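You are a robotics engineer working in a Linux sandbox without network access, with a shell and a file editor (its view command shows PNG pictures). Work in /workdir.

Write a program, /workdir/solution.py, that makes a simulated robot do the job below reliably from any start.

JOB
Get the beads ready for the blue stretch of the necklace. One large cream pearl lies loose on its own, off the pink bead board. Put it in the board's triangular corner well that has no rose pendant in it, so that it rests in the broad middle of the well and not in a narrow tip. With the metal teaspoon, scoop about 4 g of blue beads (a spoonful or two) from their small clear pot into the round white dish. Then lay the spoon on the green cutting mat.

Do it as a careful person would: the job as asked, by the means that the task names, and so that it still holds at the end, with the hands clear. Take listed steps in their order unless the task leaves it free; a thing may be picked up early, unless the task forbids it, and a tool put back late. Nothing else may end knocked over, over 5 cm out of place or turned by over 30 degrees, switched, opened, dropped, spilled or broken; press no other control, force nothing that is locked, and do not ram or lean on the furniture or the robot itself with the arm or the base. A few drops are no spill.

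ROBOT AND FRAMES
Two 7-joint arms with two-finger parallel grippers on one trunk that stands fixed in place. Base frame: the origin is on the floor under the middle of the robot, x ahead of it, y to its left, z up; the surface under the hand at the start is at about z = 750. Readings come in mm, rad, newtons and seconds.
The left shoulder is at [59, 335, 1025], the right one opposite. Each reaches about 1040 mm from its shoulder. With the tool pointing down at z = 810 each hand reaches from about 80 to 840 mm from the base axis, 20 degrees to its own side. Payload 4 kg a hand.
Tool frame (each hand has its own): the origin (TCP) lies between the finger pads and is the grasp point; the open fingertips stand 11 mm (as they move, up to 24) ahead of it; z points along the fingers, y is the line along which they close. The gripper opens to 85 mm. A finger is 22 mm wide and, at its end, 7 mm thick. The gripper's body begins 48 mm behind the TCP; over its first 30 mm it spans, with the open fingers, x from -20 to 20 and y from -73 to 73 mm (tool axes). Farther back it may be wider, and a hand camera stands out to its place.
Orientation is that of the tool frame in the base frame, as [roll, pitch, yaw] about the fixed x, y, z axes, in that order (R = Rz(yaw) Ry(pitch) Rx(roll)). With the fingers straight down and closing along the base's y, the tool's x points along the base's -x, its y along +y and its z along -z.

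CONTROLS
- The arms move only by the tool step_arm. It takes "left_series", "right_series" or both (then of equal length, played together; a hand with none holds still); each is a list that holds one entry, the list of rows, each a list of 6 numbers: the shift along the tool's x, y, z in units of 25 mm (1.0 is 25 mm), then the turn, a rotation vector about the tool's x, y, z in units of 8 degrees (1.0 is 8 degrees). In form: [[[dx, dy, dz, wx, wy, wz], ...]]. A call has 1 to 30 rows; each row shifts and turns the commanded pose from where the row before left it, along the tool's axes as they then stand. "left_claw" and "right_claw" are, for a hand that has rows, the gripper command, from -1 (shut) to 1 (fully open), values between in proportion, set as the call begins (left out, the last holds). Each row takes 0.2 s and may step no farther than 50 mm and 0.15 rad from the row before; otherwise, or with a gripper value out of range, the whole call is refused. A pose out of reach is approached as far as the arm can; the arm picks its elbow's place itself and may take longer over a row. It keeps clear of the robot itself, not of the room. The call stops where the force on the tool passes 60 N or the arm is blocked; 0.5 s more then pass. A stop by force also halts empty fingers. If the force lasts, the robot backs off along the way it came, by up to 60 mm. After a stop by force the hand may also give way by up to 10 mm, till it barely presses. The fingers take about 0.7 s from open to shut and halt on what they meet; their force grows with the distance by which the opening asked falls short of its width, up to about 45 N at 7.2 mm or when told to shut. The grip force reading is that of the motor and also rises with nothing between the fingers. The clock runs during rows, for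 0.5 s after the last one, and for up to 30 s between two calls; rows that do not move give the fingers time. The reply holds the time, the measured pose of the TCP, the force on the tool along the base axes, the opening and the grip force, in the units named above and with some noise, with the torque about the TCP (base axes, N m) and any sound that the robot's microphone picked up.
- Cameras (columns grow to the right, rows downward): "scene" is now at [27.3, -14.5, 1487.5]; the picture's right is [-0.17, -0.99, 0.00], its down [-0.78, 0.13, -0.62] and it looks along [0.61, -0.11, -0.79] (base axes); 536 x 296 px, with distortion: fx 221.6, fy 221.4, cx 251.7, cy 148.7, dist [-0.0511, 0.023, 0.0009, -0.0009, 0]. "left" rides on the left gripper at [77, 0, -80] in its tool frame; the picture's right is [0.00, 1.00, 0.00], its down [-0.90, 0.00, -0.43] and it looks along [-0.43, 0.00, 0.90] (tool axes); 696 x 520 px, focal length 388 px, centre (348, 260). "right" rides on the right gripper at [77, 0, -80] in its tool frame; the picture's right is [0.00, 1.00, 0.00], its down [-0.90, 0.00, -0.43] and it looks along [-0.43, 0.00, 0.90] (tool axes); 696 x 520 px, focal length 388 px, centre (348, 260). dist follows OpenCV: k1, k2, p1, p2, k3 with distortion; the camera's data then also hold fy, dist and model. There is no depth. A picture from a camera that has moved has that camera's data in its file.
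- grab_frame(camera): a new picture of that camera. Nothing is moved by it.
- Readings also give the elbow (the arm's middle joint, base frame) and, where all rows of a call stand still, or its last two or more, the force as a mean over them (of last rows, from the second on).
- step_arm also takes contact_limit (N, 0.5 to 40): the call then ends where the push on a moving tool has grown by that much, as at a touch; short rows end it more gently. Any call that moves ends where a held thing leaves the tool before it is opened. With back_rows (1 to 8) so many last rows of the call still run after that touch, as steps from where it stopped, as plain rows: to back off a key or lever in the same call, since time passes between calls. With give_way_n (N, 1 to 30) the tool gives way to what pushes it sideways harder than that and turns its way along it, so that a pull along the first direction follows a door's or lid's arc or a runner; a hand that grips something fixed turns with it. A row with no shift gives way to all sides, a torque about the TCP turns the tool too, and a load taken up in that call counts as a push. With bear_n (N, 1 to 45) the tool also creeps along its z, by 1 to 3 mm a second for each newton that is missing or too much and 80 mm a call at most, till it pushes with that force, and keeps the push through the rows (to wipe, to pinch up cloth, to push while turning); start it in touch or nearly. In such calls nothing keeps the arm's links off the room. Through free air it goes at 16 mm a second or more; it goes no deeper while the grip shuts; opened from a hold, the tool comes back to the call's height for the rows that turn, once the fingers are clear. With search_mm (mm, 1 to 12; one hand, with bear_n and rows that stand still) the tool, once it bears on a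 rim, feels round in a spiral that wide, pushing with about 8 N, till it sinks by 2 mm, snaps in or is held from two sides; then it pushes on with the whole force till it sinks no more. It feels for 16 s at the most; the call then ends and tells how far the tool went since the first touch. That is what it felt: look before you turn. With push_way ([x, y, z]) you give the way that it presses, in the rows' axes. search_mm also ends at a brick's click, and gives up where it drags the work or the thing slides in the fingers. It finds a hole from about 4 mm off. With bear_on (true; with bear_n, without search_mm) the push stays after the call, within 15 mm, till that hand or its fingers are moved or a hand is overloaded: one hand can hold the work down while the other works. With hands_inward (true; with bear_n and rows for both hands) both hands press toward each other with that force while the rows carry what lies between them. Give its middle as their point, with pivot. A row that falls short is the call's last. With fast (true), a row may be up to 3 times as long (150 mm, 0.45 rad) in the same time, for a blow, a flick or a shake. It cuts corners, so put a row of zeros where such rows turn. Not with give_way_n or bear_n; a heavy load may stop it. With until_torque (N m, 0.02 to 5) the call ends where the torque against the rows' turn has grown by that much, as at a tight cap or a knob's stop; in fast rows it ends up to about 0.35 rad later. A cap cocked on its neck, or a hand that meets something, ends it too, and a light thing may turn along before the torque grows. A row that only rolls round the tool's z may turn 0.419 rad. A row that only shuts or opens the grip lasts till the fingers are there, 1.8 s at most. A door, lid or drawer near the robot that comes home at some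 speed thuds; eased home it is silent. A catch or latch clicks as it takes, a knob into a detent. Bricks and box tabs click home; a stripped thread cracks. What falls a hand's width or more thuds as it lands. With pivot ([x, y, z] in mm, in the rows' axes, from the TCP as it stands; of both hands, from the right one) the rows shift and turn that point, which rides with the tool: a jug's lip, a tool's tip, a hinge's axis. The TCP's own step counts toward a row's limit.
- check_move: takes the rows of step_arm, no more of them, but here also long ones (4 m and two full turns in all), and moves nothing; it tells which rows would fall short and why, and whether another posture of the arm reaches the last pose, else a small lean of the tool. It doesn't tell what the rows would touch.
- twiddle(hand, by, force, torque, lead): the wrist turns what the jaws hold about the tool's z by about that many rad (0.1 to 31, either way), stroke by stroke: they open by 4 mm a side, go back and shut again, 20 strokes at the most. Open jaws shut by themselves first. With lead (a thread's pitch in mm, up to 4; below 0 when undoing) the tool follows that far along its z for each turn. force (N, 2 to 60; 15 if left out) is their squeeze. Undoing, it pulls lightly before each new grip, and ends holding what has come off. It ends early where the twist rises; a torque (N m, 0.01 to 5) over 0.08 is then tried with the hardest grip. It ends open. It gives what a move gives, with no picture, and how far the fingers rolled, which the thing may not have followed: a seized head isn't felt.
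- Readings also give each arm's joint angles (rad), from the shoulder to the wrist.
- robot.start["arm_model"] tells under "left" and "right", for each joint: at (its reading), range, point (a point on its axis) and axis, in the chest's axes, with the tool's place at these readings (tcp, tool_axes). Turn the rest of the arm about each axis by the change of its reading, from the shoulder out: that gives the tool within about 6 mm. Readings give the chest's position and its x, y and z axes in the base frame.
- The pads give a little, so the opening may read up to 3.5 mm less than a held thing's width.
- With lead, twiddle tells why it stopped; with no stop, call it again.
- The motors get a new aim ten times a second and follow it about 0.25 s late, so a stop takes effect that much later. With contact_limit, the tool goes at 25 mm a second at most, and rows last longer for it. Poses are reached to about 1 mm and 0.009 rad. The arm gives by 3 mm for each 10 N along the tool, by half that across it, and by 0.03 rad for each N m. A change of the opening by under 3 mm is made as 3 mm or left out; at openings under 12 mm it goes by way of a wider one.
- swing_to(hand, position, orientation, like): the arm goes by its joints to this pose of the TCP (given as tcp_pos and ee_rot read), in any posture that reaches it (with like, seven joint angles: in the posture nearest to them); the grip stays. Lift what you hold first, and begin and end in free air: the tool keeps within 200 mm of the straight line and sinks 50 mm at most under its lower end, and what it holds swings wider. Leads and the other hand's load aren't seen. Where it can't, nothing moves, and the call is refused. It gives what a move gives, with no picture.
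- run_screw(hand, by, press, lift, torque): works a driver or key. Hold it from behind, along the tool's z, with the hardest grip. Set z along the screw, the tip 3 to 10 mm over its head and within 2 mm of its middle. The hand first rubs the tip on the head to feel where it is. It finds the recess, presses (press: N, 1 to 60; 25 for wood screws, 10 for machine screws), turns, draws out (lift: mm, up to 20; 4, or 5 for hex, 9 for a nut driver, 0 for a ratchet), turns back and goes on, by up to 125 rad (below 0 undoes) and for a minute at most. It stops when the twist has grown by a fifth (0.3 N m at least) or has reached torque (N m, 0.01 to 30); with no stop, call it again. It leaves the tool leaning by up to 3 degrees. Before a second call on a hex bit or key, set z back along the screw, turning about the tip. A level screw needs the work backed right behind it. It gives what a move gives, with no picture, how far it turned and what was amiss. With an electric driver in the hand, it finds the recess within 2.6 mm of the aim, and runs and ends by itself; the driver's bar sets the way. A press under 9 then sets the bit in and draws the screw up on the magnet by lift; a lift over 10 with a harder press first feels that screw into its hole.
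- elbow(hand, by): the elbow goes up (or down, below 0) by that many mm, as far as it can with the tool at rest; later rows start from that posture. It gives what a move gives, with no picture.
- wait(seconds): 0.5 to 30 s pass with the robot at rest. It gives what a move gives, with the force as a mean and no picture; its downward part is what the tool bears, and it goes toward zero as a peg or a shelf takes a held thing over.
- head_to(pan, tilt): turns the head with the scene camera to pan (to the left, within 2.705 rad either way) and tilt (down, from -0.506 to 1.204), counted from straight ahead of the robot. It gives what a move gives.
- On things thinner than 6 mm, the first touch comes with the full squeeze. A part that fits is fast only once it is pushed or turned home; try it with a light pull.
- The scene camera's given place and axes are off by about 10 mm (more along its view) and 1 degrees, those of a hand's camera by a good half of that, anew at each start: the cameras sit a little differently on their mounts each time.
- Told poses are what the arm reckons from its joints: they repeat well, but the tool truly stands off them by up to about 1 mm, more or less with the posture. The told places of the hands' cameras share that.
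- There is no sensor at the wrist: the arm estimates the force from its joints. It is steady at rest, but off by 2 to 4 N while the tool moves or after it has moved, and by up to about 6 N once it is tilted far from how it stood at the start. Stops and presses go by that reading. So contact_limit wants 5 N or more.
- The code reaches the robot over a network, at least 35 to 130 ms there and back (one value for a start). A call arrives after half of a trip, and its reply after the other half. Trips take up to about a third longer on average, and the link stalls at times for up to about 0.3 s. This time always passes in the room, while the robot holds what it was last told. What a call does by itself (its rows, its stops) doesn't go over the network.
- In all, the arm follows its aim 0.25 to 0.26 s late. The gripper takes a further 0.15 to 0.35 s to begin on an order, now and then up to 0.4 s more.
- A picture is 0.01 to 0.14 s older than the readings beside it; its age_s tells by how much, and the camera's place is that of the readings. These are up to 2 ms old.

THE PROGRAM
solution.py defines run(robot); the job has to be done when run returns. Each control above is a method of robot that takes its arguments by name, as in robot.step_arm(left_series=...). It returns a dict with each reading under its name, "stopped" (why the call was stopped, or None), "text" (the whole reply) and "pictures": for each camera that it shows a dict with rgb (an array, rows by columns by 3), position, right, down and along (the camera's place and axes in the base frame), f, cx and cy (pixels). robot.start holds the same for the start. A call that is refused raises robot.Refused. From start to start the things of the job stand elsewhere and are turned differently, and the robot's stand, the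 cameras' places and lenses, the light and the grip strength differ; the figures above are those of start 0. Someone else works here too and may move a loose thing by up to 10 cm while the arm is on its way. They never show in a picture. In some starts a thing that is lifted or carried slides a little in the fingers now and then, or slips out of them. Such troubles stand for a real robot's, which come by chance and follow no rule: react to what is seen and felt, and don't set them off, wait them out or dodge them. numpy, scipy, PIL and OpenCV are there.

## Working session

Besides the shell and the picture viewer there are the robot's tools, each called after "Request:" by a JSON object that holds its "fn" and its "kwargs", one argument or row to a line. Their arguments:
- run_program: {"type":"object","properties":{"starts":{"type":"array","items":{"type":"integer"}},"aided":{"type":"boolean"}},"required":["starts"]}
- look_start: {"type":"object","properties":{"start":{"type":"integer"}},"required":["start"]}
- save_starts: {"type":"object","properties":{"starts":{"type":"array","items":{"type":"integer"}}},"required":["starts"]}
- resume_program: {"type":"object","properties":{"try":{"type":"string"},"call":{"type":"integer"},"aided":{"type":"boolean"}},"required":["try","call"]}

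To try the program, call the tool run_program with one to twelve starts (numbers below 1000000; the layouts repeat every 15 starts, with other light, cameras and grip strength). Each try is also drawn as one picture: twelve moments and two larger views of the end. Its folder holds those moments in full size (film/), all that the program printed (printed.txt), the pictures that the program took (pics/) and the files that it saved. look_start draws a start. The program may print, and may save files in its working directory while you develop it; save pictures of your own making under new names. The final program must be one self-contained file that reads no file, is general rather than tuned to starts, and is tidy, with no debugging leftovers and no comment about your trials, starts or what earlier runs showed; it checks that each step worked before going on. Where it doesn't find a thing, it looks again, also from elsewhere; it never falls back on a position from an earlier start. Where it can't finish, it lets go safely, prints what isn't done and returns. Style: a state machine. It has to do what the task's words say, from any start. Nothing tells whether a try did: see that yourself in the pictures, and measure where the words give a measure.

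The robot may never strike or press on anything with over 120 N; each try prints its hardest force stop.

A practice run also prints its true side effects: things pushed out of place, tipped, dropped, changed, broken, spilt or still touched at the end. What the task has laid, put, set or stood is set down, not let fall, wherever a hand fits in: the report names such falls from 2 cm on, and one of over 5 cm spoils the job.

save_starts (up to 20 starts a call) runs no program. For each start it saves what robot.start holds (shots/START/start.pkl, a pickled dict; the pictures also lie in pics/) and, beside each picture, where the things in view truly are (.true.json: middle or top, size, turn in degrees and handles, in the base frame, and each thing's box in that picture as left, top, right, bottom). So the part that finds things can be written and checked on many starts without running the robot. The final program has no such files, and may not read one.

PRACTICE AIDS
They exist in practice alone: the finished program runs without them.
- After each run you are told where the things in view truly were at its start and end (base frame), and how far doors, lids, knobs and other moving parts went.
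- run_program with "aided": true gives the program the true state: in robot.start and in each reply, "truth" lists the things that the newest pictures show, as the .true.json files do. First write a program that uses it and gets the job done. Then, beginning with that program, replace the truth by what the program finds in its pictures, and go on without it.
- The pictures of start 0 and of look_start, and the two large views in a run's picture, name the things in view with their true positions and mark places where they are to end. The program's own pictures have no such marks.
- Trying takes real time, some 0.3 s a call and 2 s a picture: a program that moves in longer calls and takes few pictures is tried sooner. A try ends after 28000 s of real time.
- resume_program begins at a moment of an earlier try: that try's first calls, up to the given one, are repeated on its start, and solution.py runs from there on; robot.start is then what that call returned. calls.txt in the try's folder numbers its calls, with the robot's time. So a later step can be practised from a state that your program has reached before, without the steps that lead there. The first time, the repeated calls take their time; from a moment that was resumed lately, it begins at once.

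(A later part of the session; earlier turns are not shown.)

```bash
        for middle, radius, height in ((self.pot, POT_RADIUS, POT_HEIGHT), (self.dish, DISH_RADIUS, DISH_HEIGHT)):
            if middle is not None:
                beside = np.linalg.norm(points[:, :2] - middle[:2], axis=1) - radius
                least = min(least, np.maximum(beside, 2.0 * (points[:, 2] - TABLE - height)).min())
        return least

    def hand_clearance(self, poses):
        return self.clearance(np.concatenate([place + GRIPPER @ frame.T for place, frame in poses]))

    def note_vessels(self, view):
        """Take note where a picture shows the pot or the dish for the first time, or moved."""
        def newest(known, seen):
            return seen if seen is not None and (known is None or 15.0 < gap(known, seen) < 130.0) else known

        self.pot, self.dish = newest(self.pot, find_pot(view)), newest(self.dish, find_dish(view))

    # ------------------------------------------------------------ getting to know the table

    def survey(self):
        self.parked.clear()
        self.mat_views = []
        views = [self.overview(arm) for arm in self.arms]
        self.mat = find_mat(views) or self.search("mat", lambda view: find_mat([view]))
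        for arm, edge in zip(self.arms, (self.mat[2], self.mat[1])):
            self.calibrate_camera(self.work_with(arm), np.array([self.mat[0] + 45.0, edge - arm.sign * 110.0, MAT_TOP]))
        views = [View(view.picture, arm.mount) for view, arm in zip(views, self.arms)]
        self.mat_views += views
        self.mat, self.board = find_mat(self.mat_views), find_board(views)
        for view in views:
            self.note_vessels(view)
        self.spoon = find_spoon(*views)
        self.pearl = self.likeliest_pearl([spot for view in views for spot in find_pearls(view)])
        return self.part_done()

    def calibrate_camera(self, arm, target):
        pictures = []
        for distance, yaw, shift in ((280.0, 160.0, (0, 0)), (220.0, 85.0, (0, 0)), (220.0, 10.0, (0, 0)),
                                     (280.0, 85.0, (-40, -50)), (200.0, 160.0, (0, -40))):
            point = target + [shift[0], arm.sign * shift[1], 0.0]
            backs = (0.0, 30.0, 60.0)
            arm.begin([[aimed(point - [back, 0.0, 0.0], distance, -arm.sign * yaw)] for back in backs],
                      np.divide(backs, 200.0), FULLY_OPEN)
            pictures.append(arm.look().picture)
        mount, marks = calibrate(pictures, target + [30.0, 0.0, 0.0])
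        if marks < 60:
            raise Setback(f"the {arm.side} camera could not be calibrated")
        arm.mount = mount
        self.mat_views += [View(picture, mount) for picture in pictures]

    # ------------------------------------------------------------ the pearl

    def choose_well(self):
        if self.board is None:
            self.board = self.search("board", lambda view: find_board([view]))
        view = self.close_look(self.work_with(self.nearest_arm(self.board)), on_board(self.board, (5, 0, BOARD_TOP)), 200.0)
        self.board = fit_board(view, self.board, (20.0, 8.0, 3.0, 2.0))
        if self.board is None:
            raise Setback("the board's front edge was not made out")
        clutter = {side: well_clutter(view, self.board, side) for side in (1, -1)}
        if None in clutter.values() or max(clutter.values()) < 1.5 * min(clutter.values()):
            raise Setback("the well with the pendant was not made out")
        self.well_side = min(clutter, key=clutter.get)
        self.not_pearls += [middle for _, middle in find_pearls(self.look_at_well())
                            if self.over_board(middle) and gap(middle, self.well) > 10.0]
        return self.pick_pearl

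    @property
    def well(self):
        return well_middle(self.board, self.well_side)

    def look_at_well(self):
        view = self.close_look(self.work_with(self.nearest_arm(self.well)), self.well - [12.0, 0.0, 0.0], 170.0)
        board = fit_board(view, self.board, (6.0, 2.0, 2.0))
        if board is None:
            self.board = self.well_side = None
            raise Setback("the board is not where it was")
        self.board = board
        return view

    def over_board(self, point):
        ahead, aside, _ = turned("z", self.board[2]).T @ (point - at_height(self.board, 0.0))
        return ahead > -3.0 and abs(aside) < BOARD_WIDTH / 2.0 + 3.0

    def likeliest_pearl(self, spots, least=0.09):
        """The best spot that is not part of something else."""
        for score, middle in sorted(spots, key=lambda spot: -spot[0]):
            on_spoon = self.spoon is not None and min(
                gap(middle, self.spoon[0] - back * heading(self.spoon[1])) for back in range(0, 141, 10)) < 15.0
            on_the_board = self.board is not None and self.over_board(middle)
            beside_well = self.well_side is not None and gap(middle, self.well) < 60.0
            if (score >= least and not on_spoon and (beside_well or not on_the_board)
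                    and self.clearance(middle[None]) > 3.0 and all(gap(middle, other) > 6.0 for other in self.not_pearls)):
                return middle
        return None

    def pearl_ways(self, pearl):
        """Ways to pick the pearl and set it in the well, and their costs."""
        ways, costs = [], []
        for yaw, well_yaw in itertools.product(self.board[2] + YAWS, self.board[2] + YAWS[::6]):
            if abs(wrapped(yaw - well_yaw)) > (5.0 if self.over_board(pearl) else 95.0):
                continue
            grasp = pearl + (FINGER_TIP - PEARL_RADIUS) * UP, tool_frame(yaw)
            release = self.well + FINGER_TIP * UP, tool_frame(well_yaw)
            for height in (BOARD_TOP + 14.0, TABLE + POT_HEIGHT + 15.0):
                carry = [(at_height(pose[0], height + FINGER_TIP), pose[1]) for pose in (grasp, release)]
                if self.hand_clearance(between(*carry, 12)) > 8.0:
                    break
            ways.append([raised(grasp, 90.0), grasp, *carry, release])
            costs.append(max(0.0, 25.0 - self.hand_clearance([grasp])) / 30.0 + (height - TABLE) / 300.0
                         + abs(wrapped(yaw - well_yaw)) / 900.0)
        return ways, costs

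    def pick_pearl(self):
        pearl, self.pearl = self.pearl, None
        if pearl is None:
            pearl = self.search("pearl", lambda view: self.likeliest_pearl(find_pearls(view)), self.well - [90.0, 0.0, 0.0])
        if gap(pearl, self.well) < 6.0:
            return self.check_pearl
        arm = self.work_with(self.nearest_arm((pearl + self.well) / 2.0))
        ways, costs = self.pearl_ways(pearl)
        way = ways[arm.begin(ways, costs, 24.0)]
        for hover, reach, shift in ((90.0, 110.0, 12.0), (28.0, 30.0, 5.0)):
            arm.move([raised(way[1], hover)], 20.0)
            view = arm.look()
            seen = self.likeliest_pearl(find_pearls(view, pearl, reach), 0.12)
            if seen is None:
                self.not_pearls += [pearl] * (hover > 50.0)
                raise Setback("the pearl is not where it was seen")
            if gap(seen, pearl) > shift:
                self.pearl = seen
                self.note_vessels(view)
                return self.pick_pearl
            way = [(pose[0] + seen - pearl, pose[1]) for pose in way[:3]] + way[3:]
            pearl = seen
        if self.over_board(pearl):
            arm.grip(12.0)
        self.pinch(way[1], 14.0 if self.over_board(pearl) else 6.0, 6.5, 10.0)
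        self.pearl_way = way[2:]
        return self.place_pearl

    def place_pearl(self):
        arm = self.arm
        lifted, over_well, release = self.pearl_way
        arm.move([lifted], 10.0)
        arm.move([over_well], 20.0)
        arm.move([raised(release, 16.0)], 10.0)
        if arm.opening < 5.0:
            raise Setback("the pearl slipped out")
        arm.lower(raised(release, 1.5))
        if arm.pose[0][2] > release[0][2] + 7.0:
            self.well_side = None
            raise Setback("the fingers came down on the well's rim")
        arm.grip(arm.opening + 4.0)
        self.picked_at = None
        arm.move([raised(arm.pose, 25.0)], 6.0)
        return self.check_pearl

    def check_pearl(self):
        view = self.look_at_well()
        self.pearl = self.likeliest_pearl(find_pearls(view, self.well, 100.0), 0.1)
        if self.pearl is None or gap(self.pearl, self.well) > 8.0:
            raise Setback("the pearl is not in the middle of the well")
        return self.part_done()

    # ------------------------------------------------------------ taking the spoon

    def spoon_way(self, hold, vessel, yaw, marks):
        return [hold.pose(vessel + ahead * heading(yaw) + height * UP, yaw, dip) for ahead, height, dip in marks]

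    def spoon_points(self, spoon):
        return spoon[0] + spoon_outline()[::4] @ turned("z", spoon[1]).T

    def round_trip(self, hold, yaw, pour_yaw):
        """The poses that bound one trip from the pot to the dish."""
        in_pot = ((0, CARRY, 0), SCOOP_IN[0], SCOOP_THROUGH[0], SCOOP_THROUGH[2], SCOOP_OUT[-1])
        return (self.spoon_way(hold, self.pot, yaw, in_pot)
                + self.spoon_way(hold, self.dish, pour_yaw, ((8, CARRY, 0), POUR[-1])))

    def good_trips(self, arm):
        """The headings for scooping and pouring that leave an arm the most room."""
        pairs = [(yaw, yaw + turn) for yaw in YAWS for turn in (-70.0, -35.0, 0.0, 35.0, 70.0)]
        room, _ = arm.reach.enter([self.round_trip(Hold(), *pair) for pair in pairs])
        best = {}
        for k in np.argsort(-room):
            if room[k] > 0.1:
                best.setdefault(pairs[k][0], pairs[k])
        return list(best.values())[:10]

    def grasp_ways(self, spoon, trips):
        """Ways to take the lying spoon and go on to scoop and pour, turning either way round."""
        hold = Hold()
        grasp = hold.pose(*spoon)
        lifted = hold.pose(at_height(spoon[0], TABLE + CARRY), spoon[1])
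        ways = []
        for trip in trips:
            poses = self.round_trip(hold, *trip)
            middle = between(lifted, poses[0], 2)[0]
            ways += [[lifted, grasp, lifted, (middle[0], turned("z", turn) @ middle[1]), *poses] for turn in (0.0, 180.0)]
        return ways

    def plan_spoon(self):
        """Choose the hand that takes the spoon, or a place where it has to be laid first."""
        if self.spoon is None:
            self.spoon_is_turned = False
            self.spoon = self.search("spoon", find_spoon, self.arm.pose[0])
        if self.ahead[0] == "spoon":
            self.spoon_goals = self.mat_places()
            return self.shift_spoon
        if self.pot is None:
            self.pot = self.search("pot", find_pot)
        if self.dish is None:
            self.dish = self.search("dish", find_dish)
        trips = {arm: self.good_trips(arm) for arm in self.arms}
        trips = {arm: found for arm, found in trips.items() if found}
        if not trips:
            self.pot = self.dish = None
            raise Setback("neither hand can scoop from the pot into the dish")
        room = {arm: arm.reach.enter(self.grasp_ways(self.spoon, trips[arm]))[0].max() for arm in trips}
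        arm = max(room, key=lambda arm: room[arm] - gap(arm.reach.shoulder, self.spoon[0]) / 3000.0)
        if room[arm] > (0.06 if self.spoon_is_turned else 0.16) and self.hand_clearance([Hold().pose(*self.spoon)]) > 4.0:
            self.trips = trips[arm]
            self.work_with(arm)
            return self.take_spoon
        self.spoon_goals = self.better_spoon_places(trips)
        return self.shift_spoon

    def better_spoon_places(self, trips):
        """Free places on the table from which a hand can take the spoon to scoop, with their costs."""
        here = self.spoon_points(self.spoon)
        middle = self.spoon[0] - SPOON_LENGTH / 2.0 * heading(self.spoon[1])
        nearest = min(here[:, 0].min(), self.pot[0] - POT_RADIUS, self.dish[0] - DISH_RADIUS + 15.0)
        shifts = sorted(itertools.product(np.arange(-180.0, 181.0, 30.0), repeat=2), key=lambda shift: np.hypot(*shift))
        places = []
        for yaw in YAWS[::2]:
            for shift in shifts:
                spoon = at_height(middle + [*shift, 0.0], TABLE + SPOON_RIM) + SPOON_LENGTH / 2.0 * heading(yaw), yaw
                points = self.spoon_points(spoon)
                if (nearest <= points[:, 0].min() and points[:, 0].max() < self.mat[0] - 12.0
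                        and self.clearance(points) > 30.0 and self.hand_clearance([Hold().pose(*spoon)]) > 20.0):
                    places.append((spoon, np.hypot(*shift) / 1000.0))
                    break
        rated = []
        for spoon, cost in places:
            room = max(arm.reach.enter(self.grasp_ways(spoon, trips[arm][:5]))[0].max() for arm in trips)
            if room > 0.12:
                rated.append((spoon, cost - min(room, AMPLE_ROOM)))
        if not rated:
            raise Setback("there is no free place from which to take the spoon")
        return rated

    def see_spoon(self, expected):
        """Update the lying spoon's place from a close picture; tells whether it is about as expected."""
        view = self.arm.look()
        self.spoon = find_spoon(view) or fit_spoon(view, *expected, (6.0, 3.0, 1.5))
        if self.spoon is None:
            raise Setback("the spoon is not where it was seen")
        self.note_vessels(view)
        return gap(self.spoon[0], expected[0]) < 15.0 and abs(wrapped(self.spoon[1] - expected[1])) < 12.0

    def upright_grasp(self, spoon, behind_tip, side):
        """The pose that pinches the lying spoon's handle from straight above."""
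        return spoon[0] - behind_tip * heading(spoon[1]) + (FINGER_TIP - SPOON_RIM) * UP, tool_frame(spoon[1] + side)

    def shift_spoon(self):
        """Pick the spoon from above and lay it at one of the goals."""
        arm = self.work_with(self.nearest_arm(self.spoon[0]))
        behind_tip = max((80.0, 100.0, 65.0, 120.0), key=lambda behind: min(
            20.0, self.hand_clearance([self.upright_grasp(self.spoon, behind, 0.0)])))
        goals = sorted(self.spoon_goals, key=lambda goal: goal[1] + gap(goal[0][0], self.spoon[0]) / 2000.0)[:60]
        choices = list(itertools.product(goals, (0.0, 180.0), (0.0, 180.0)))

        def way(spoon, choice, height=CARRY):
            (goal, _), side, turn = choice
            grasp, release = (self.upright_grasp(place, behind_tip, side) for place in (spoon, goal))
            lifted, over = raised(grasp, height), raised(release, height)
            middle = between(lifted, over, 2)[0]
            return [raised(grasp, 110.0), grasp, lifted, (middle[0], turned("z", turn) @ middle[1]), over, release]

        costs = [cost + (turn + abs(wrapped(goal[1] - self.spoon[1]))) / 2000.0 for (goal, cost), _, turn in choices]
        choice = choices[arm.begin([way(self.spoon, choice) for choice in choices], costs, FULLY_OPEN)]
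        if not self.see_spoon(self.spoon):
            return self.plan_spoon
        spoon, self.spoon = self.spoon, None
        arm.move([raised(way(spoon, choice)[1], 50.0)], opening=30.0)
        self.pinch(way(spoon, choice)[1], 10.0, 2.5, 11.0)
        swept = np.array([(along, 0.0, FINGER_TIP) for along in np.linspace(-behind_tip, behind_tip, 9)])
        for height in (12.0, DISH_HEIGHT + 12.0, CARRY)[self.ahead[0] == "spoon":]:
            lifted, middle, over, release = way(spoon, choice, height)[2:]
            poses = subdivided(lifted, [middle, over], 15.0, 0.15)
            if min(self.hand_clearance(poses), self.clearance(np.concatenate([p + swept @ f.T for p, f in poses])) - 15.0) > 5.0:
                break
        arm.move([lifted], 10.0)
        arm.move([middle, over, raised(release, 8.0)], 20.0)
        self.set_down(release)
        self.spoon, self.spoon_is_turned = choice[0][0], True
        return self.check_spoon if self.ahead[0] == "spoon" else self.plan_spoon

    def take_spoon(self):
        arm, spoon, self.spoon = self.arm, self.spoon, None
        arm.begin(self.grasp_ways(spoon, self.trips), opening=60.0)
        if not self.see_spoon(spoon):
            self.spoon_is_turned = False
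            return self.plan_spoon
        spoon, self.spoon = self.spoon, None
        arm.move([raised(Hold().pose(*spoon), 30.0)], 20.0, opening=26.0)
        spoon = fit_spoon(arm.look(), *spoon, (3.0, 1.5))
        if spoon is None:
            raise Setback("the spoon is not where it was seen")
        self.pinch(Hold().pose(*spoon), 8.0, 3.0, 11.0)
        self.hold = Hold()
        arm.move([self.hold.pose(at_height(spoon[0], TABLE + CARRY), spoon[1])], 12.0)
        return self.check_load

    # ------------------------------------------------------------ scooping and pouring

    def sight(self, vessel, yaw, aside, height=72.0):
        """The pose from which the camera looks down on a vessel past the empty spoon."""
        return self.hold.pose(vessel + 30.0 * heading(yaw) + aside * heading(yaw + 90.0) + height * UP, yaw, 30.0)

    def level_spoon(self):
        tip, yaw = self.hold.spoon(self.arm.pose)
        rise = max(0.0, TABLE + CARRY - tip[2])
        self.arm.move([raised(self.arm.pose, rise), self.hold.pose(tip + rise * UP, yaw)], 20.0)

    def check_hold(self, view):
        """Follow the spoon as it slides in the fingers; tells whether it is still fit for scooping."""
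        hold = self.hold.measured(view)
        if hold is None:
            raise Setback("the spoon's bowl was not made out")
        self.hold = hold
        return hold.is_sound

    def check_load(self):
        """Choose what to do by the number of beads on the spoon."""
        load = self.hold.load(self.arm.look())
        if load == 0:
            return self.aim_at_pot
        return self.pour if self.beads + load <= MOST_BEADS else self.shed

    def aim_at_pot(self):
        arm, hold = self.arm, self.hold
        if self.pot is None or self.dish is None:
            return self.put_back
        self.level_spoon()
        choices = list(itertools.product(YAWS, (-70.0, -35.0, 0.0, 35.0, 70.0), (55.0, -55.0)))
        ways = []
        for yaw, turn, aside in choices:
            trip = self.round_trip(hold, yaw, yaw + turn)
            ways.append([trip[0], self.sight(self.pot, yaw, aside), *trip[1:]])
        costs = [abs(turn) / 1000.0 + 0.05 * (gap(self.pot + aside * heading(yaw + 90.0), self.dish) < DISH_RADIUS + 35.0)
                 for yaw, turn, aside in choices]
        choice = arm.begin(ways, costs, loaded=True)
        self.scoop_yaw, self.pour_yaw = choices[choice][0], choices[choice][0] + choices[choice][1]
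        arm.move([ways[choice][1]], 25.0)
        expected, view = self.pot, arm.look()
        self.pot = find_pot(view)
        if self.pot is None:
            arm.move([raised(arm.pose, 120.0)])
            self.pot = find_pot(arm.look())
            return self.aim_at_pot
        if gap(self.pot, expected) > 15.0:
            return self.aim_at_pot
        rim = fit_pot(view, self.pot)
        if rim is None:
            raise Setback("the pot's rim was not made out")
        self.pot = rim
        return self.scoop if self.check_hold(view) else self.put_back

    def scoop(self):
        arm, hold, yaw = self.arm, self.hold, self.scoop_yaw
        arm.move(self.spoon_way(hold, self.pot, yaw, SCOOP_IN[:1]), 20.0)
        arm.look()
        arm.move(self.spoon_way(hold, self.pot, yaw, SCOOP_IN[1:]), 10.0)
        arm.move(self.spoon_way(hold, self.pot, yaw, SCOOP_THROUGH + SCOOP_OUT), 5.0, 0.05)
        self.shed_dip = 0.0
        return self.check_load

    def shed(self):
        """Tip some beads back into the pot, a little more steeply each time."""
        arm, hold, yaw = self.arm, self.hold, self.scoop_yaw
        arm.begin([self.spoon_way(hold, self.pot, yaw, (SCOOP_OUT[-1], SHED[-1]))], loaded=True)
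        rim = fit_pot(arm.look(), self.pot)
        self.pot = self.pot if rim is None else rim
        self.shed_dip = min(SHED[-1][2], max(self.shed_dip + 4.0, 26.0))
        marks = np.array(SCOOP_OUT[-2::-1] + SHED)
        down = [*marks[marks[:, 2] < self.shed_dip], [np.interp(self.shed_dip, marks[:, 2], column) for column in marks.T]]
        arm.move(self.spoon_way(hold, self.pot, yaw, down), 8.0, 0.06)
        arm.move(self.spoon_way(hold, self.pot, yaw, down[-2::-1] + [SCOOP_OUT[-1]]), 8.0, 0.09)
        return self.check_load

    def pour(self):
        arm, hold = self.arm, self.hold
        if self.dish is None:
            return self.put_back
        self.level_spoon()
        ways = [self.spoon_way(hold, self.dish, yaw, ((8, CARRY, 0), POUR[-1])) for yaw in YAWS]
        self.pour_yaw = yaw = YAWS[arm.begin(ways, np.abs(wrapped(YAWS - self.pour_yaw)) / 500.0, loaded=True)]
        expected, self.dish = self.dish, find_dish(arm.look())
        if self.dish is None:
            arm.move([raised(arm.pose, 140.0)], 20.0)
            self.dish = find_dish(arm.look())
            return self.pour
        if gap(self.dish, expected) > 15.0:
            return self.pour
        lane = self.dish + POUR_LANES[self.pours % len(POUR_LANES)] * heading(yaw + 90.0)
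        self.pours += 1
        for _ in range(3):
            arm.move(self.spoon_way(hold, lane, yaw, POUR), 6.0, 0.06)
            arm.move(self.spoon_way(hold, lane, yaw, ((0, 34, 35), (12, 50, -6))), 10.0)
            arm.move(self.spoon_way(hold, self.dish, yaw, ((30, 72, 0),)), 15.0)
            if hold.load(arm.look()) == 0:
                break
        return self.weigh

    def weigh(self):
        """Count the beads in the dish, from both sides where the arm gets there."""
        arm, counts = self.arm, []
        for aside in (70.0, -70.0):
            pose = self.sight(self.dish, self.pour_yaw, aside)
            if arm.reach.follow(arm.reading("joint angles"), [[pose]])[0] > arm.LEAST_ROOM:
                arm.move([pose], 25.0)
                counts.append(count_in_dish(arm.look(), self.dish))
        if not counts:
            raise Setback("the dish could not be looked into")
        self.beads, self.fumbles = max(counts), 0
        return self.aim_at_pot if self.beads < FEWEST_BEADS else self.part_done()

    # ------------------------------------------------------------ putting the spoon down

    def mat_places(self):
        """Places for the spoon on the bare mat, with room for the hand, and how snug each is."""
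        front, right, left = self.mat
        chart = Chart((front + 100.0, (right + left) / 2.0), 420.0, 3.0, MAT_TOP)
        bare = np.any([view.sample(closed(view.green, 3).astype(np.uint8), chart.points) for view in self.mat_views], axis=0)
        bare = closed(bare, 1)
        on_mat, unhindered = (ndimage.distance_transform_edt(mask) * chart.cell
                              for mask in (bare, bare | (chart.points[..., 0] < front + 15.0)))

        def least(distances, points):
            return ndimage.map_coordinates(distances, chart.cells(points).T, order=0).min()

        places = []
        for middle in chart.points[::5, ::5][on_mat[::5, ::5] > 25.0]:
            for yaw in YAWS:
                spoon = middle + SPOON_RIM * UP + SPOON_LENGTH / 2.0 * heading(yaw), yaw
                margin = least(on_mat, spoon[0] - np.arange(0.0, 141.0, 20.0)[:, None] * heading(yaw))
                if margin > 22.0 and middle[0] < front + 160.0:
                    place, frame = Hold().pose(*spoon)
                    hand = place + GRIPPER @ frame.T
                    if (least(unhindered, hand[hand[:, 2] < MAT_TOP + 45.0]) > 6.0
                            and self.clearance(np.concatenate([hand, self.spoon_points(spoon)])) > 12.0):
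                        places.append((spoon, max(0.0, 42.0 - margin) / 80.0))
        if not places:
            raise Setback("there is no bare place on the mat")
        return places

    def lay_spoon(self):
        arm = self.arm
        self.level_spoon()
        places = self.mat_places()
        ways = [[self.hold.pose(at_height(tip, TABLE + CARRY), yaw), self.hold.pose(tip, yaw)] for (tip, yaw), _ in places]
        costs = [cost + gap(tip, arm.pose[0]) / 2000.0 for (tip, _), cost in places]
        spoon = places[arm.begin(ways, costs, loaded=True)][0]
        release = (self.hold.measured(arm.look()) or self.hold).pose(*spoon)
        release = raised(release, max(0.0, MAT_TOP + 0.5 - (release[0] + release[1] @ Hold.CORNER)[2]))
        arm.move([raised(release, 8.0)], 12.0)
        self.set_down(release)
        self.spoon = spoon
        return self.check_spoon

    def check_spoon(self):
        self.arm.grip(FULLY_OPEN)
        self.see_spoon(self.spoon)
        front, right, left = self.mat
        points = self.spoon_points(self.spoon)
        if points[:, 0].min() < front or points[:, 1].min() < right or points[:, 1].max() > left:
            raise Setback("the spoon does not lie wholly on the mat")
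        return self.part_done()


def run(robot):
    Job(robot).run()
E
python3 - <<'E'
p='/workdir/src/d_things.py'; s=open(p).read()
a=s.index('def find_spoon('); b=s.index('class Hold:')
s=s[:a]+'''def spoon_match(view):
    """The score, the middle and the heading of what looks most like the lying spoon."""
    chart = whole_view(view, 2.5, TABLE + SPOON_RIM + 1.5)
    seen = view.shows(chart.points)
    cell_pixels = chart.cell * view.f / (view.origin[2] - TABLE)
    image = view.sample(blurred(metal(view), 0.3 * cell_pixels), chart.points)
    image[~seen] = np.median(image[seen])
    steps = np.arange(-34, 35) * chart.cell
    grid = np.stack(np.meshgrid(steps, steps, indexing="ij"), axis=-1)
    best = (0.0, None, None)
    for yaw in np.arange(0.0, 180.0, 4.0):
        behind, aside = SPOON_LENGTH / 2.0 - grid @ heading(yaw)[:2], grid @ heading(yaw + 90.0)[:2]
        beyond = np.abs(aside) - np.interp(behind, SPOON_SHAPE[:, 0], SPOON_SHAPE[:, 1])
        kernels = []
        for first, last in ((0.0, 44.0), (55.0, 138.0)):
            part = (behind > first) & (behind < last)
            inside, outside = part & (beyond < 0.0), part & (beyond > 3.0) & (beyond < 11.0)
            kernels += [(inside / inside.sum() - flank / flank.sum()).astype(np.float32)
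                        for flank in (outside & (aside > 0), outside & (aside < 0))]
        for turn, way in ((0.0, 1), (180.0, -1)):
            score = np.min([cv2.filter2D(image, -1, kernel[::way, ::way]) for kernel in kernels], axis=0)
            if score.max() > best[0]:
                best = (score.max(), chart.place(peak(score)), yaw + turn)
    return best


def find_spoon(*views):
    """The tip and the heading of the lying spoon, from the view that shows it best, or None."""
    score, middle, yaw, view = max(((*spoon_match(view), view) for view in views), key=lambda match: match[0])
    if score < 0.4:
        return None
    middle = view.on_plane(view.project(middle), ground_at(view, middle, 20.0) + SPOON_RIM)
    return fit_spoon(view, middle + SPOON_LENGTH / 2.0 * heading(yaw), yaw, (6.0, 3.0, 1.5))


'''+s[b:]
s=s.replace('''    def pose(self, tip, yaw, pitch=0.0):''','''    @property
    def is_sound(self):
        behind_tip, pitch, _, _ = self.parameters
        return 78.0 < behind_tip < 122.0 and abs(pitch) < 16.0

    def pose(self, tip, yaw, pitch=0.0):''')
open(p,'w').write(s)
p='/workdir/dev/hook.py'; s=open(p).read()
s=s.replace("""'beads', self.beads, 'plan', self.plan if isinstance(self.plan, tuple) else '')""","""'beads', self.beads, 'yaws', r([self.scoop_yaw, self.pour_yaw]), 'dip', self.shed_dip)""")
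s=s.replace("""plan_spoon turn_spoon take_spoon""","""plan_spoon shift_spoon take_spoon""").replace("'judge_load shed recover shift_spoon_to_mat carry settle'","'check_load shed recover put_back'")
s=s.replace("hold=j.hold and j.hold.parameters)","hold=j.hold and j.hold.parameters, dip=j.shed_dip)")
s+='''_load = Hold.load
def _logged_load(self, view):
    n = _load(self, view); _log('   load', n); return n
Hold.load = _logged_load
_count = count_in_dish
def count_in_dish(view, dish):
    n = _count(view, dish); _log('   dish', n); return n
'''
open(p,'w').write(s)
E
cd /workdir && dev/build.sh && cat > /tmp/t3.py <<'E'
exec(open('/workdir/dev/lib.py').read())
S=shots('018_start5')
for i in range(19,28):
    s=S[i]; v=View(s,s['mount']); h=Hold(*s['hold'])
    c=tr(s,'pot of blue beads')['centre']; p=fit_pot(v,np.array(c)+[3,3,0])
    print(i,s['tag'],h.load(v),count_in_dish(v,at_height(tr(s,'sorting dish')['centre'],750)),None if p is None else p-c)
print(find_mat([View(s,s['mount']) for s in S[:12]]),S[12]['state']['mat'])
E
python3 /tmp/t3.py
```

```text
1582 solution.py
19 aim_at_pot 0 0 [ -2.    0.5 -30. ]
20 scoop 14 0 [ -2.  -1. -30.]
21 pour 16 10 None
22 weigh 0 16 None
23 aim_at_pot 0 13 [ -1.5   0.  -30. ]
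24 scoop 12 0 [ -2.5  -0.5 -30. ]
25 pour 14 14 None
26 weigh 3 22 None
27 lay_spoon 0 8 None
(np.float64(590.5542768273716), np.float64(-359.59033296337407), np.float64(252.8150886132033)) (np.float64(590.697627118644), np.float64(-361.5409028393966), np.float64(250.4590971606034))
```

Request:
{"fn": "run_program", "kwargs": {
  "starts": [0,1,2,3,4,7],
  "aided": true
}}

```text
start 0: the program ran to its end; ended at 333 s after 230 calls; force stops 0; side effects: blue bead pot was pushed out of place; picture: runs/019_start0/film.png
truly, at the start (base frame, mm): 8 mm cream pearl bead middle [600.0, -210.0, 754.0], turned -90.0 degrees; bead board corner well top [744.0, -142.0, 755.0], turned -90.0 degrees; teaspoon middle [517.0, 340.0, 757.0], turned 59.0 degrees; pot of blue beads middle [591.0, -285.0, 780.0], turned 110.0 degrees; sorting dish middle [424.0, 78.0, 766.0], turned -162.0 degrees; cutting mat middle [868.0, -50.0, 751.0], turned -90.0 degrees; rose pendant middle [730.0, 15.0, 769.0], turned -90.0 degrees; beading line spool middle [821.0, 166.0, 773.0], turned -90.0 degrees
truly, at the end (base frame, mm): bead board corner well top [743.0, -141.0, 755.0], turned -90.0 degrees; teaspoon middle [539.0, -184.0, 811.0], turned -72.0 degrees; pot of blue beads middle [550.0, -216.0, 780.0], turned 110.0 degrees; sorting dish middle [424.0, 78.0, 766.0], turned -162.0 degrees; cutting mat middle [868.0, -50.0, 751.0], turned -90.0 degrees
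truly, parts that move: 4 mm silver ring lid turns from 0 (shut) to 105 (open) degrees: -0 at the start, -0 to -0 on the way, -0 at the end; 4 mm gold ring lid turns from 0 (shut) to 105 (open) degrees: -0 at the start, -0 to -0 on the way, -0 at the end; 5 mm silver ring lid turns from 0 (shut) to 105 (open) degrees: -0 at the start, -0 to -0 on the way, -0 at the end; 5 mm gold ring lid turns from 0 (shut) to 105 (open) degrees: -0 at the start, -0 to -0 on the way, -0 at the end; 6 mm silver ring lid turns from 0 (shut) to 105 (open) degrees: -0 at the start, -0 to -0 on the way, -0 at the end; 6 mm gold ring lid turns from 0 (shut) to 105 (open) degrees: -0 at the start, -0 to -0 on the way, -0 at the end; 7 mm silver ring lid turns from 0 (shut) to 105 (open) degrees: -0 at the start, -0 to -0 on the way, -0 at the end
aim_at_pot: the spoon's bowl was not made out
aim_at_pot: the spoon's bowl was not made out
aim_at_pot: the right hand has no way to go on
put_back: the right hand has no way to go on
put_back: the right hand has no way to go on
put_back: the right hand has no way to go on
put_back: the right hand has no way to go on
put_back: the right hand has no way to go on
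put_back: the right hand has no way to go on
put_back: the right hand has no way to go on
put_back: the right hand has no way to go on
put_back: the right hand has no way to go on
put_back: the right hand has no way to go on
put_back: the right hand has no way to go on
put_back: the right hand has no way to go on
put_back: the right hand has no way to go on
put_back: the right hand has no way to go on
put_back: the right hand has no way to go on
finish: the right hand has no way to go on
Not done: the dish is not seen to hold about 4 g of beads; the spoon is not seen to lie on the mat.

start 1: the program ran to its end; ended at 586 s after 382 calls; force stops 0; side effects: none; picture: runs/019_start1/film.png
truly, at the start (base frame, mm): 8 mm cream pearl bead middle [600.0, -160.0, 754.0], turned -90.0 degrees; bead board corner well top [744.0, -92.0, 755.0], turned -90.0 degrees; teaspoon middle [519.0, 431.0, 757.0], turned 120.0 degrees; pot of blue beads middle [423.0, 91.0, 780.0], turned -178.0 degrees; sorting dish middle [564.0, 126.0, 766.0], turned -16.0 degrees; cutting mat middle [868.0, 0.0, 751.0], turned -90.0 degrees; rose pendant middle [730.0, 65.0, 769.0], turned -90.0 degrees; beading line spool middle [821.0, 216.0, 773.0], turned -90.0 degrees
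truly, at the end (base frame, mm): bead board corner well top [746.0, -93.0, 755.0], turned -89.0 degrees; teaspoon middle [730.0, 193.0, 760.0], turned -45.0 degrees; pot of blue beads middle [417.0, 85.0, 780.0], turned -172.0 degrees; sorting dish middle [564.0, 126.0, 766.0], turned -16.0 degrees; cutting mat middle [868.0, 0.0, 751.0], turned -90.0 degrees
truly, parts that move: 4 mm silver ring lid turns from 0 (shut) to 105 (open) degrees: -0 at the start, -0 to -0 on the way, -0 at the end; 4 mm gold ring lid turns from 0 (shut) to 105 (open) degrees: -0 at the start, -0 to -0 on the way, -0 at the end; 5 mm silver ring lid turns from 0 (shut) to 105 (open) degrees: -0 at the start, -0 to -0 on the way, -0 at the end; 5 mm gold ring lid turns from 0 (shut) to 105 (open) degrees: -0 at the start, -0 to -0 on the way, -0 at the end; 6 mm silver ring lid turns from 0 (shut) to 105 (open) degrees: -0 at the start, -0 to -0 on the way, -0 at the end; 6 mm gold ring lid turns from 0 (shut) to 105 (open) degrees: -0 at the start, -0 to -0 on the way, -0 at the end; 7 mm silver ring lid turns from 0 (shut) to 105 (open) degrees: -0 at the start, -0 to -0 on the way, -0 at the end; beading line end turns from 0 (shut) to 150 (open) degrees: 0 at the start, 0 to 0 on the way, 0 at the end
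Not done: the dish is not seen to hold about 4 g of beads.

start 2: the program ran to its end; ended at 212 s after 138 calls; force stops 0; side effects: none; picture: runs/019_start2/film.png
truly, at the start (base frame, mm): 8 mm cream pearl bead middle [500.0, -160.0, 754.0], turned -90.0 degrees; bead board corner well top [644.0, -92.0, 755.0], turned -90.0 degrees; teaspoon middle [481.0, 440.0, 757.0], turned 57.0 degrees; pot of blue beads middle [470.0, 74.0, 780.0], turned 87.0 degrees; sorting dish middle [345.0, 124.0, 766.0], turned -16.0 degrees; cutting mat middle [768.0, 0.0, 751.0], turned -90.0 degrees; beading line spool middle [721.0, 216.0, 773.0], turned -90.0 degrees; 8 mm pink pearl bead middle [747.0, -235.0, 758.0], turned -122.0 degrees; rose pendant middle [630.0, 65.0, 769.0], turned -90.0 degrees; gold eye pin middle [716.0, -6.0, 756.0], turned -90.0 degrees; 8 mm purple pearl bead middle [750.0, -284.0, 758.0], turned -86.0 degrees; 8 mm purple pearl bead middle [747.0, -293.0, 758.0], turned -171.0 degrees; bead design board middle [766.0, -7.0, 759.0], turned -90.0 degrees; 10 mm pink pearl bead middle [787.0, -253.0, 759.0], turned -88.0 degrees; 10 mm pink pearl bead middle [792.0, -238.0, 759.0], turned -43.0 degrees; 10 mm pink pearl bead middle [799.0, -230.0, 759.0], turned -167.0 degrees
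truly, at the end (base frame, mm): bead board corner well top [644.0, -93.0, 755.0], turned -89.0 degrees; teaspoon middle [631.0, -226.0, 760.0], turned -45.0 degrees; pot of blue beads middle [470.0, 75.0, 780.0], turned 90.0 degrees; sorting dish middle [345.0, 124.0, 766.0], turned -16.0 degrees; cutting mat middle [768.0, 0.0, 751.0], turned -90.0 degrees; gift box lid middle [600.0, 820.0, 758.0], turned -94.0 degrees; kitchen scale tare button middle [609.0, -846.0, 769.0], slid to -0.0 (shut 0.0, open 2.0); gift box middle [640.0, 700.0, 764.0], turned -84.0 degrees
truly, parts that move: 4 mm silver ring lid turns from 0 (shut) to 105 (open) degrees: -0 at the start, -0 to -0 on the way, -0 at the end; 4 mm gold ring lid turns from 0 (shut) to 105 (open) degrees: -0 at the start, -0 to -0 on the way, -0 at the end; 5 mm silver ring lid turns from 0 (shut) to 105 (open) degrees: -0 at the start, -0 to -0 on the way, -0 at the end; 5 mm gold ring lid turns from 0 (shut) to 105 (open) degrees: -0 at the start, -0 to -0 on the way, -0 at the end; 6 mm silver ring lid turns from 0 (shut) to 105 (open) degrees: -0 at the start, -0 to -0 on the way, -0 at the end; 6 mm gold ring lid turns from 0 (shut) to 105 (open) degrees: -0 at the start, -0 to -0 on the way, -0 at the end; 7 mm silver ring lid turns from 0 (shut) to 105 (open) degrees: -0 at the start, -0 to -0 on the way, -0 at the end; bead organiser lid turns from 0 (shut) to 110 (open) degrees: -0 at the start, -0 to -0 on the way, -0 at the end
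pour: stopped in row 11 (right hand): the held thing left the tool; the commanded pose is now the measured one
The job is done; the dish holds 16 beads, about 3.7 g.

start 3: the program ran to its end; ended at 380 s after 257 calls; force stops 0; side effects: none; picture: runs/019_start3/film.png
truly, at the start (base frame, mm): 8 mm cream pearl bead middle [550.0, -260.0, 754.0], turned -90.0 degrees; bead board corner well top [694.0, -192.0, 755.0], turned -90.0 degrees; teaspoon middle [360.0, 374.0, 757.0], turned 113.0 degrees; pot of blue beads middle [415.0, -191.0, 780.0], turned -102.0 degrees; sorting dish middle [509.0, -13.0, 766.0], turned 46.0 degrees; cutting mat middle [818.0, -100.0, 751.0], turned -90.0 degrees; cream pearl bead middle [711.0, -162.0, 766.0], turned 136.0 degrees; cream pearl bead middle [714.0, -166.0, 766.0], turned -95.0 degrees; blue pearl bead middle [708.0, -157.0, 766.0], turned 46.0 degrees; blue pearl bead middle [718.0, -171.0, 766.0], turned -62.0 degrees; cream pearl bead middle [705.0, -153.0, 766.0], turned -89.0 degrees; cream pearl bead middle [722.0, -175.0, 766.0], turned -98.0 degrees; cream pearl bead middle [702.0, -147.0, 766.0], turned -87.0 degrees; blue pearl bead middle [700.0, -142.0, 766.0], turned -74.0 degrees; cream pearl bead middle [698.0, -137.0, 766.0], turned -100.0 degrees; pliers middle [678.0, -538.0, 758.0], turned -20.0 degrees
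truly, at the end (base frame, mm): 8 mm cream pearl bead middle [693.0, -195.0, 759.0], turned -90.0 degrees; bead board corner well top [694.0, -194.0, 755.0], turned -89.0 degrees; teaspoon middle [680.0, 94.0, 760.0], turned -45.0 degrees; pot of blue beads middle [415.0, -192.0, 780.0], turned -106.0 degrees; sorting dish middle [509.0, -13.0, 766.0], turned 46.0 degrees; cutting mat middle [818.0, -100.0, 751.0], turned -90.0 degrees
truly, parts that move: 4 mm silver ring lid turns from 0 (shut) to 105 (open) degrees: -0 at the start, -0 to -0 on the way, -0 at the end; 4 mm gold ring lid turns from 0 (shut) to 105 (open) degrees: -0 at the start, -0 to -0 on the way, -0 at the end; 5 mm silver ring lid turns from 0 (shut) to 105 (open) degrees: -0 at the start, -0 to -0 on the way, -0 at the end; 5 mm gold ring lid turns from 0 (shut) to 105 (open) degrees: -0 at the start, -0 to -0 on the way, -0 at the end; 6 mm silver ring lid turns from 0 (shut) to 105 (open) degrees: -0 at the start, -0 to -0 on the way, -0 at the end; 6 mm gold ring lid turns from 0 (shut) to 105 (open) degrees: -0 at the start, -0 to -0 on the way, -0 at the end; beading line end turns from 0 (shut) to 150 (open) degrees: 0 at the start, 0 to 0 on the way, 0 at the end
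aim_at_pot: the left hand has no way to go on
aim_at_pot: the left hand has no way to go on
aim_at_pot: the left hand has no way to go on
take_spoon: the spoon is not where it was seen
The job is done; the dish holds 17 beads, about 3.9 g.

start 4: the program ran to its end; ended at 659 s after 336 calls; force stops 0; side effects: bead spoon tipped; picture: runs/019_start4/film.png
truly, at the start (base frame, mm): 8 mm cream pearl bead middle [600.0, -210.0, 754.0], turned -90.0 degrees; bead board corner well top [744.0, -142.0, 755.0], turned -90.0 degrees; teaspoon middle [497.0, 356.0, 757.0], turned -52.0 degrees; pot of blue beads middle [531.0, -141.0, 780.0], turned -44.0 degrees; sorting dish middle [418.0, 71.0, 766.0], turned 177.0 degrees; cutting mat middle [868.0, -50.0, 751.0], turned -90.0 degrees; rose pendant middle [730.0, 15.0, 769.0], turned -90.0 degrees; beading line spool middle [821.0, 166.0, 773.0], turned -90.0 degrees; pliers middle [728.0, -488.0, 758.0], turned -20.0 degrees
truly, at the end (base frame, mm): bead board corner well top [745.0, -143.0, 755.0], turned -90.0 degrees; teaspoon middle [505.0, -124.0, 811.0], turned -9.0 degrees; pot of blue beads middle [534.0, -137.0, 780.0], turned -50.0 degrees; sorting dish middle [418.0, 71.0, 766.0], turned 177.0 degrees; cutting mat middle [868.0, -50.0, 751.0], turned -90.0 degrees
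truly, parts that move: 4 mm silver ring lid turns from 0 (shut) to 105 (open) degrees: -0 at the start, -0 to -0 on the way, -0 at the end; 4 mm gold ring lid turns from 0 (shut) to 105 (open) degrees: -0 at the start, -0 to -0 on the way, -0 at the end; 5 mm silver ring lid turns from 0 (shut) to 105 (open) degrees: -0 at the start, -0 to -0 on the way, -0 at the end; 5 mm gold ring lid turns from 0 (shut) to 105 (open) degrees: -0 at the start, -0 to -0 on the way, -0 at the end; 6 mm silver ring lid turns from 0 (shut) to 105 (open) degrees: -0 at the start, -0 to -0 on the way, -0 at the end; 6 mm gold ring lid turns from 0 (shut) to 105 (open) degrees: -0 at the start, -0 to -0 on the way, -0 at the end; 7 mm silver ring lid turns from 0 (shut) to 105 (open) degrees: -0 at the start, -0 to -0 on the way, -0 at the end; beading line end turns from 0 (shut) to 150 (open) degrees: 0 at the start, 0 to 0 on the way, 0 at the end
shift_spoon: stopped in row 8 (left hand): the held thing left the tool; the commanded pose is now the measured one
shift_spoon: the fingers missed
scoop: the right hand fell short of its aim
plan_spoon: the spoon is nowhere to be seen
plan_spoon: the spoon is nowhere to be seen
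plan_spoon: the spoon is nowhere to be seen
plan_spoon: the spoon is nowhere to be seen
shift_spoon: the right hand cannot get there
shift_spoon: the right hand cannot get there
shift_spoon: the right hand cannot get there
shift_spoon: the right hand cannot get there
shift_spoon: the right hand cannot get there
shift_spoon: the right hand cannot get there
shift_spoon: the right hand cannot get there
shift_spoon: the right hand cannot get there
shift_spoon: the right hand cannot get there
shift_spoon: the right hand cannot get there
shift_spoon: the right hand cannot get there
Not done: the dish is not seen to hold about 4 g of beads; the spoon is not seen to lie on the mat.

start 7: the program ran to its end; ended at 503 s after 317 calls; force stops 0; side effects: bead spoon tipped; picture: runs/019_start7/film.png
truly, at the start (base frame, mm): 8 mm cream pearl bead middle [550.0, -210.0, 754.0], turned -90.0 degrees; bead board corner well top [694.0, -142.0, 755.0], turned -90.0 degrees; teaspoon middle [430.0, 320.0, 757.0], turned -70.0 degrees; pot of blue beads middle [530.0, -11.0, 780.0], turned 13.0 degrees; sorting dish middle [381.0, 49.0, 766.0], turned 9.0 degrees; cutting mat middle [818.0, -50.0, 751.0], turned -90.0 degrees; rose pendant middle [680.0, 16.0, 769.0], turned -90.0 degrees; beading line spool middle [771.0, 166.0, 773.0], turned -90.0 degrees; gold eye pin middle [766.0, -56.0, 756.0], turned -90.0 degrees; 4 mm silver ring lid middle [819.0, 123.0, 767.0], turned to -0.0 degrees (shut 0.0, open 105.0); gold head pin middle [772.0, -54.0, 756.0], turned -86.0 degrees; 4 mm gold ring lid middle [819.0, 91.0, 767.0], turned to -0.0 degrees (shut 0.0, open 105.0); 5 mm silver ring lid middle [839.0, 124.0, 767.0], turned to -0.0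 degrees (shut 0.0, open 105.0); 8 mm purple pearl bead middle [800.0, -334.0, 758.0], turned -86.0 degrees; 5 mm gold ring lid middle [840.0, 90.0, 767.0], turned to -0.0 degrees (shut 0.0, open 105.0); bead design board middle [816.0, -57.0, 759.0], turned -90.0 degrees
truly, at the end (base frame, mm): bead board corner well top [694.0, -142.0, 755.0], turned -90.0 degrees; teaspoon middle [542.0, 38.0, 809.0], turned -96.0 degrees; pot of blue beads middle [544.0, 12.0, 780.0], turned 25.0 degrees; sorting dish middle [381.0, 49.0, 766.0], turned 9.0 degrees; cutting mat middle [818.0, -50.0, 751.0], turned -90.0 degrees
truly, parts that move: 4 mm silver ring lid turns from 0 (shut) to 105 (open) degrees: -0 at the start, -0 to -0 on the way, -0 at the end; 4 mm gold ring lid turns from 0 (shut) to 105 (open) degrees: -0 at the start, -0 to -0 on the way, -0 at the end; 5 mm silver ring lid turns from 0 (shut) to 105 (open) degrees: -0 at the start, -0 to -0 on the way, -0 at the end; 5 mm gold ring lid turns from 0 (shut) to 105 (open) degrees: -0 at the start, -0 to -0 on the way, -0 at the end; 6 mm silver ring lid turns from 0 (shut) to 105 (open) degrees: -0 at the start, -0 to -0 on the way, -0 at the end; 6 mm gold ring lid turns from 0 (shut) to 105 (open) degrees: -0 at the start, -0 to -0 on the way, -0 at the end; 7 mm silver ring lid turns from 0 (shut) to 105 (open) degrees: -0 at the start, -0 to -0 on the way, -0 at the end; beading line end turns from 0 (shut) to 150 (open) degrees: 0 at the start, 0 to 0 on the way, 0 at the end
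choose_well: the well with the pendant was not made out
choose_well: the well with the pendant was not made out
choose_well: the well with the pendant was not made out
choose_well: the well with the pendant was not made out
choose_well: the well with the pendant was not made out
choose_well: the well with the pendant was not made out
choose_well: the well with the pendant was not made out
choose_well: the well with the pendant was not made out
choose_well: the well with the pendant was not made out
take_spoon: stopped in row 7 (left hand): the held thing left the tool; the commanded pose is now the measured one
aim_at_pot: the spoon's bowl was not made out
aim_at_pot: the spoon's bowl was not made out
aim_at_pot: the spoon's bowl was not made out
take_spoon: stopped in row 6 (left hand): the held thing left the tool; the commanded pose is now the measured one
scoop: the left hand fell short of its aim
recover: the left hand fell short of its aim
recover: the left hand fell short of its aim
put_back: the left hand fell short of its aim
put_back: the left hand fell short of its aim
put_back: the left hand fell short of its aim
put_back: the left hand fell short of its aim
put_back: the left hand fell short of its aim
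put_back: the left hand fell short of its aim
put_back: the left hand fell short of its aim
put_back: the left hand fell short of its aim
put_back: the left hand fell short of its aim
put_back: the left hand fell short of its aim
finish: the left hand fell short of its aim
Not done: the pearl is not seen to rest in the middle of its well; the dish is not seen to hold about 4 g of beads; the spoon is not seen to lie on the mat.
```

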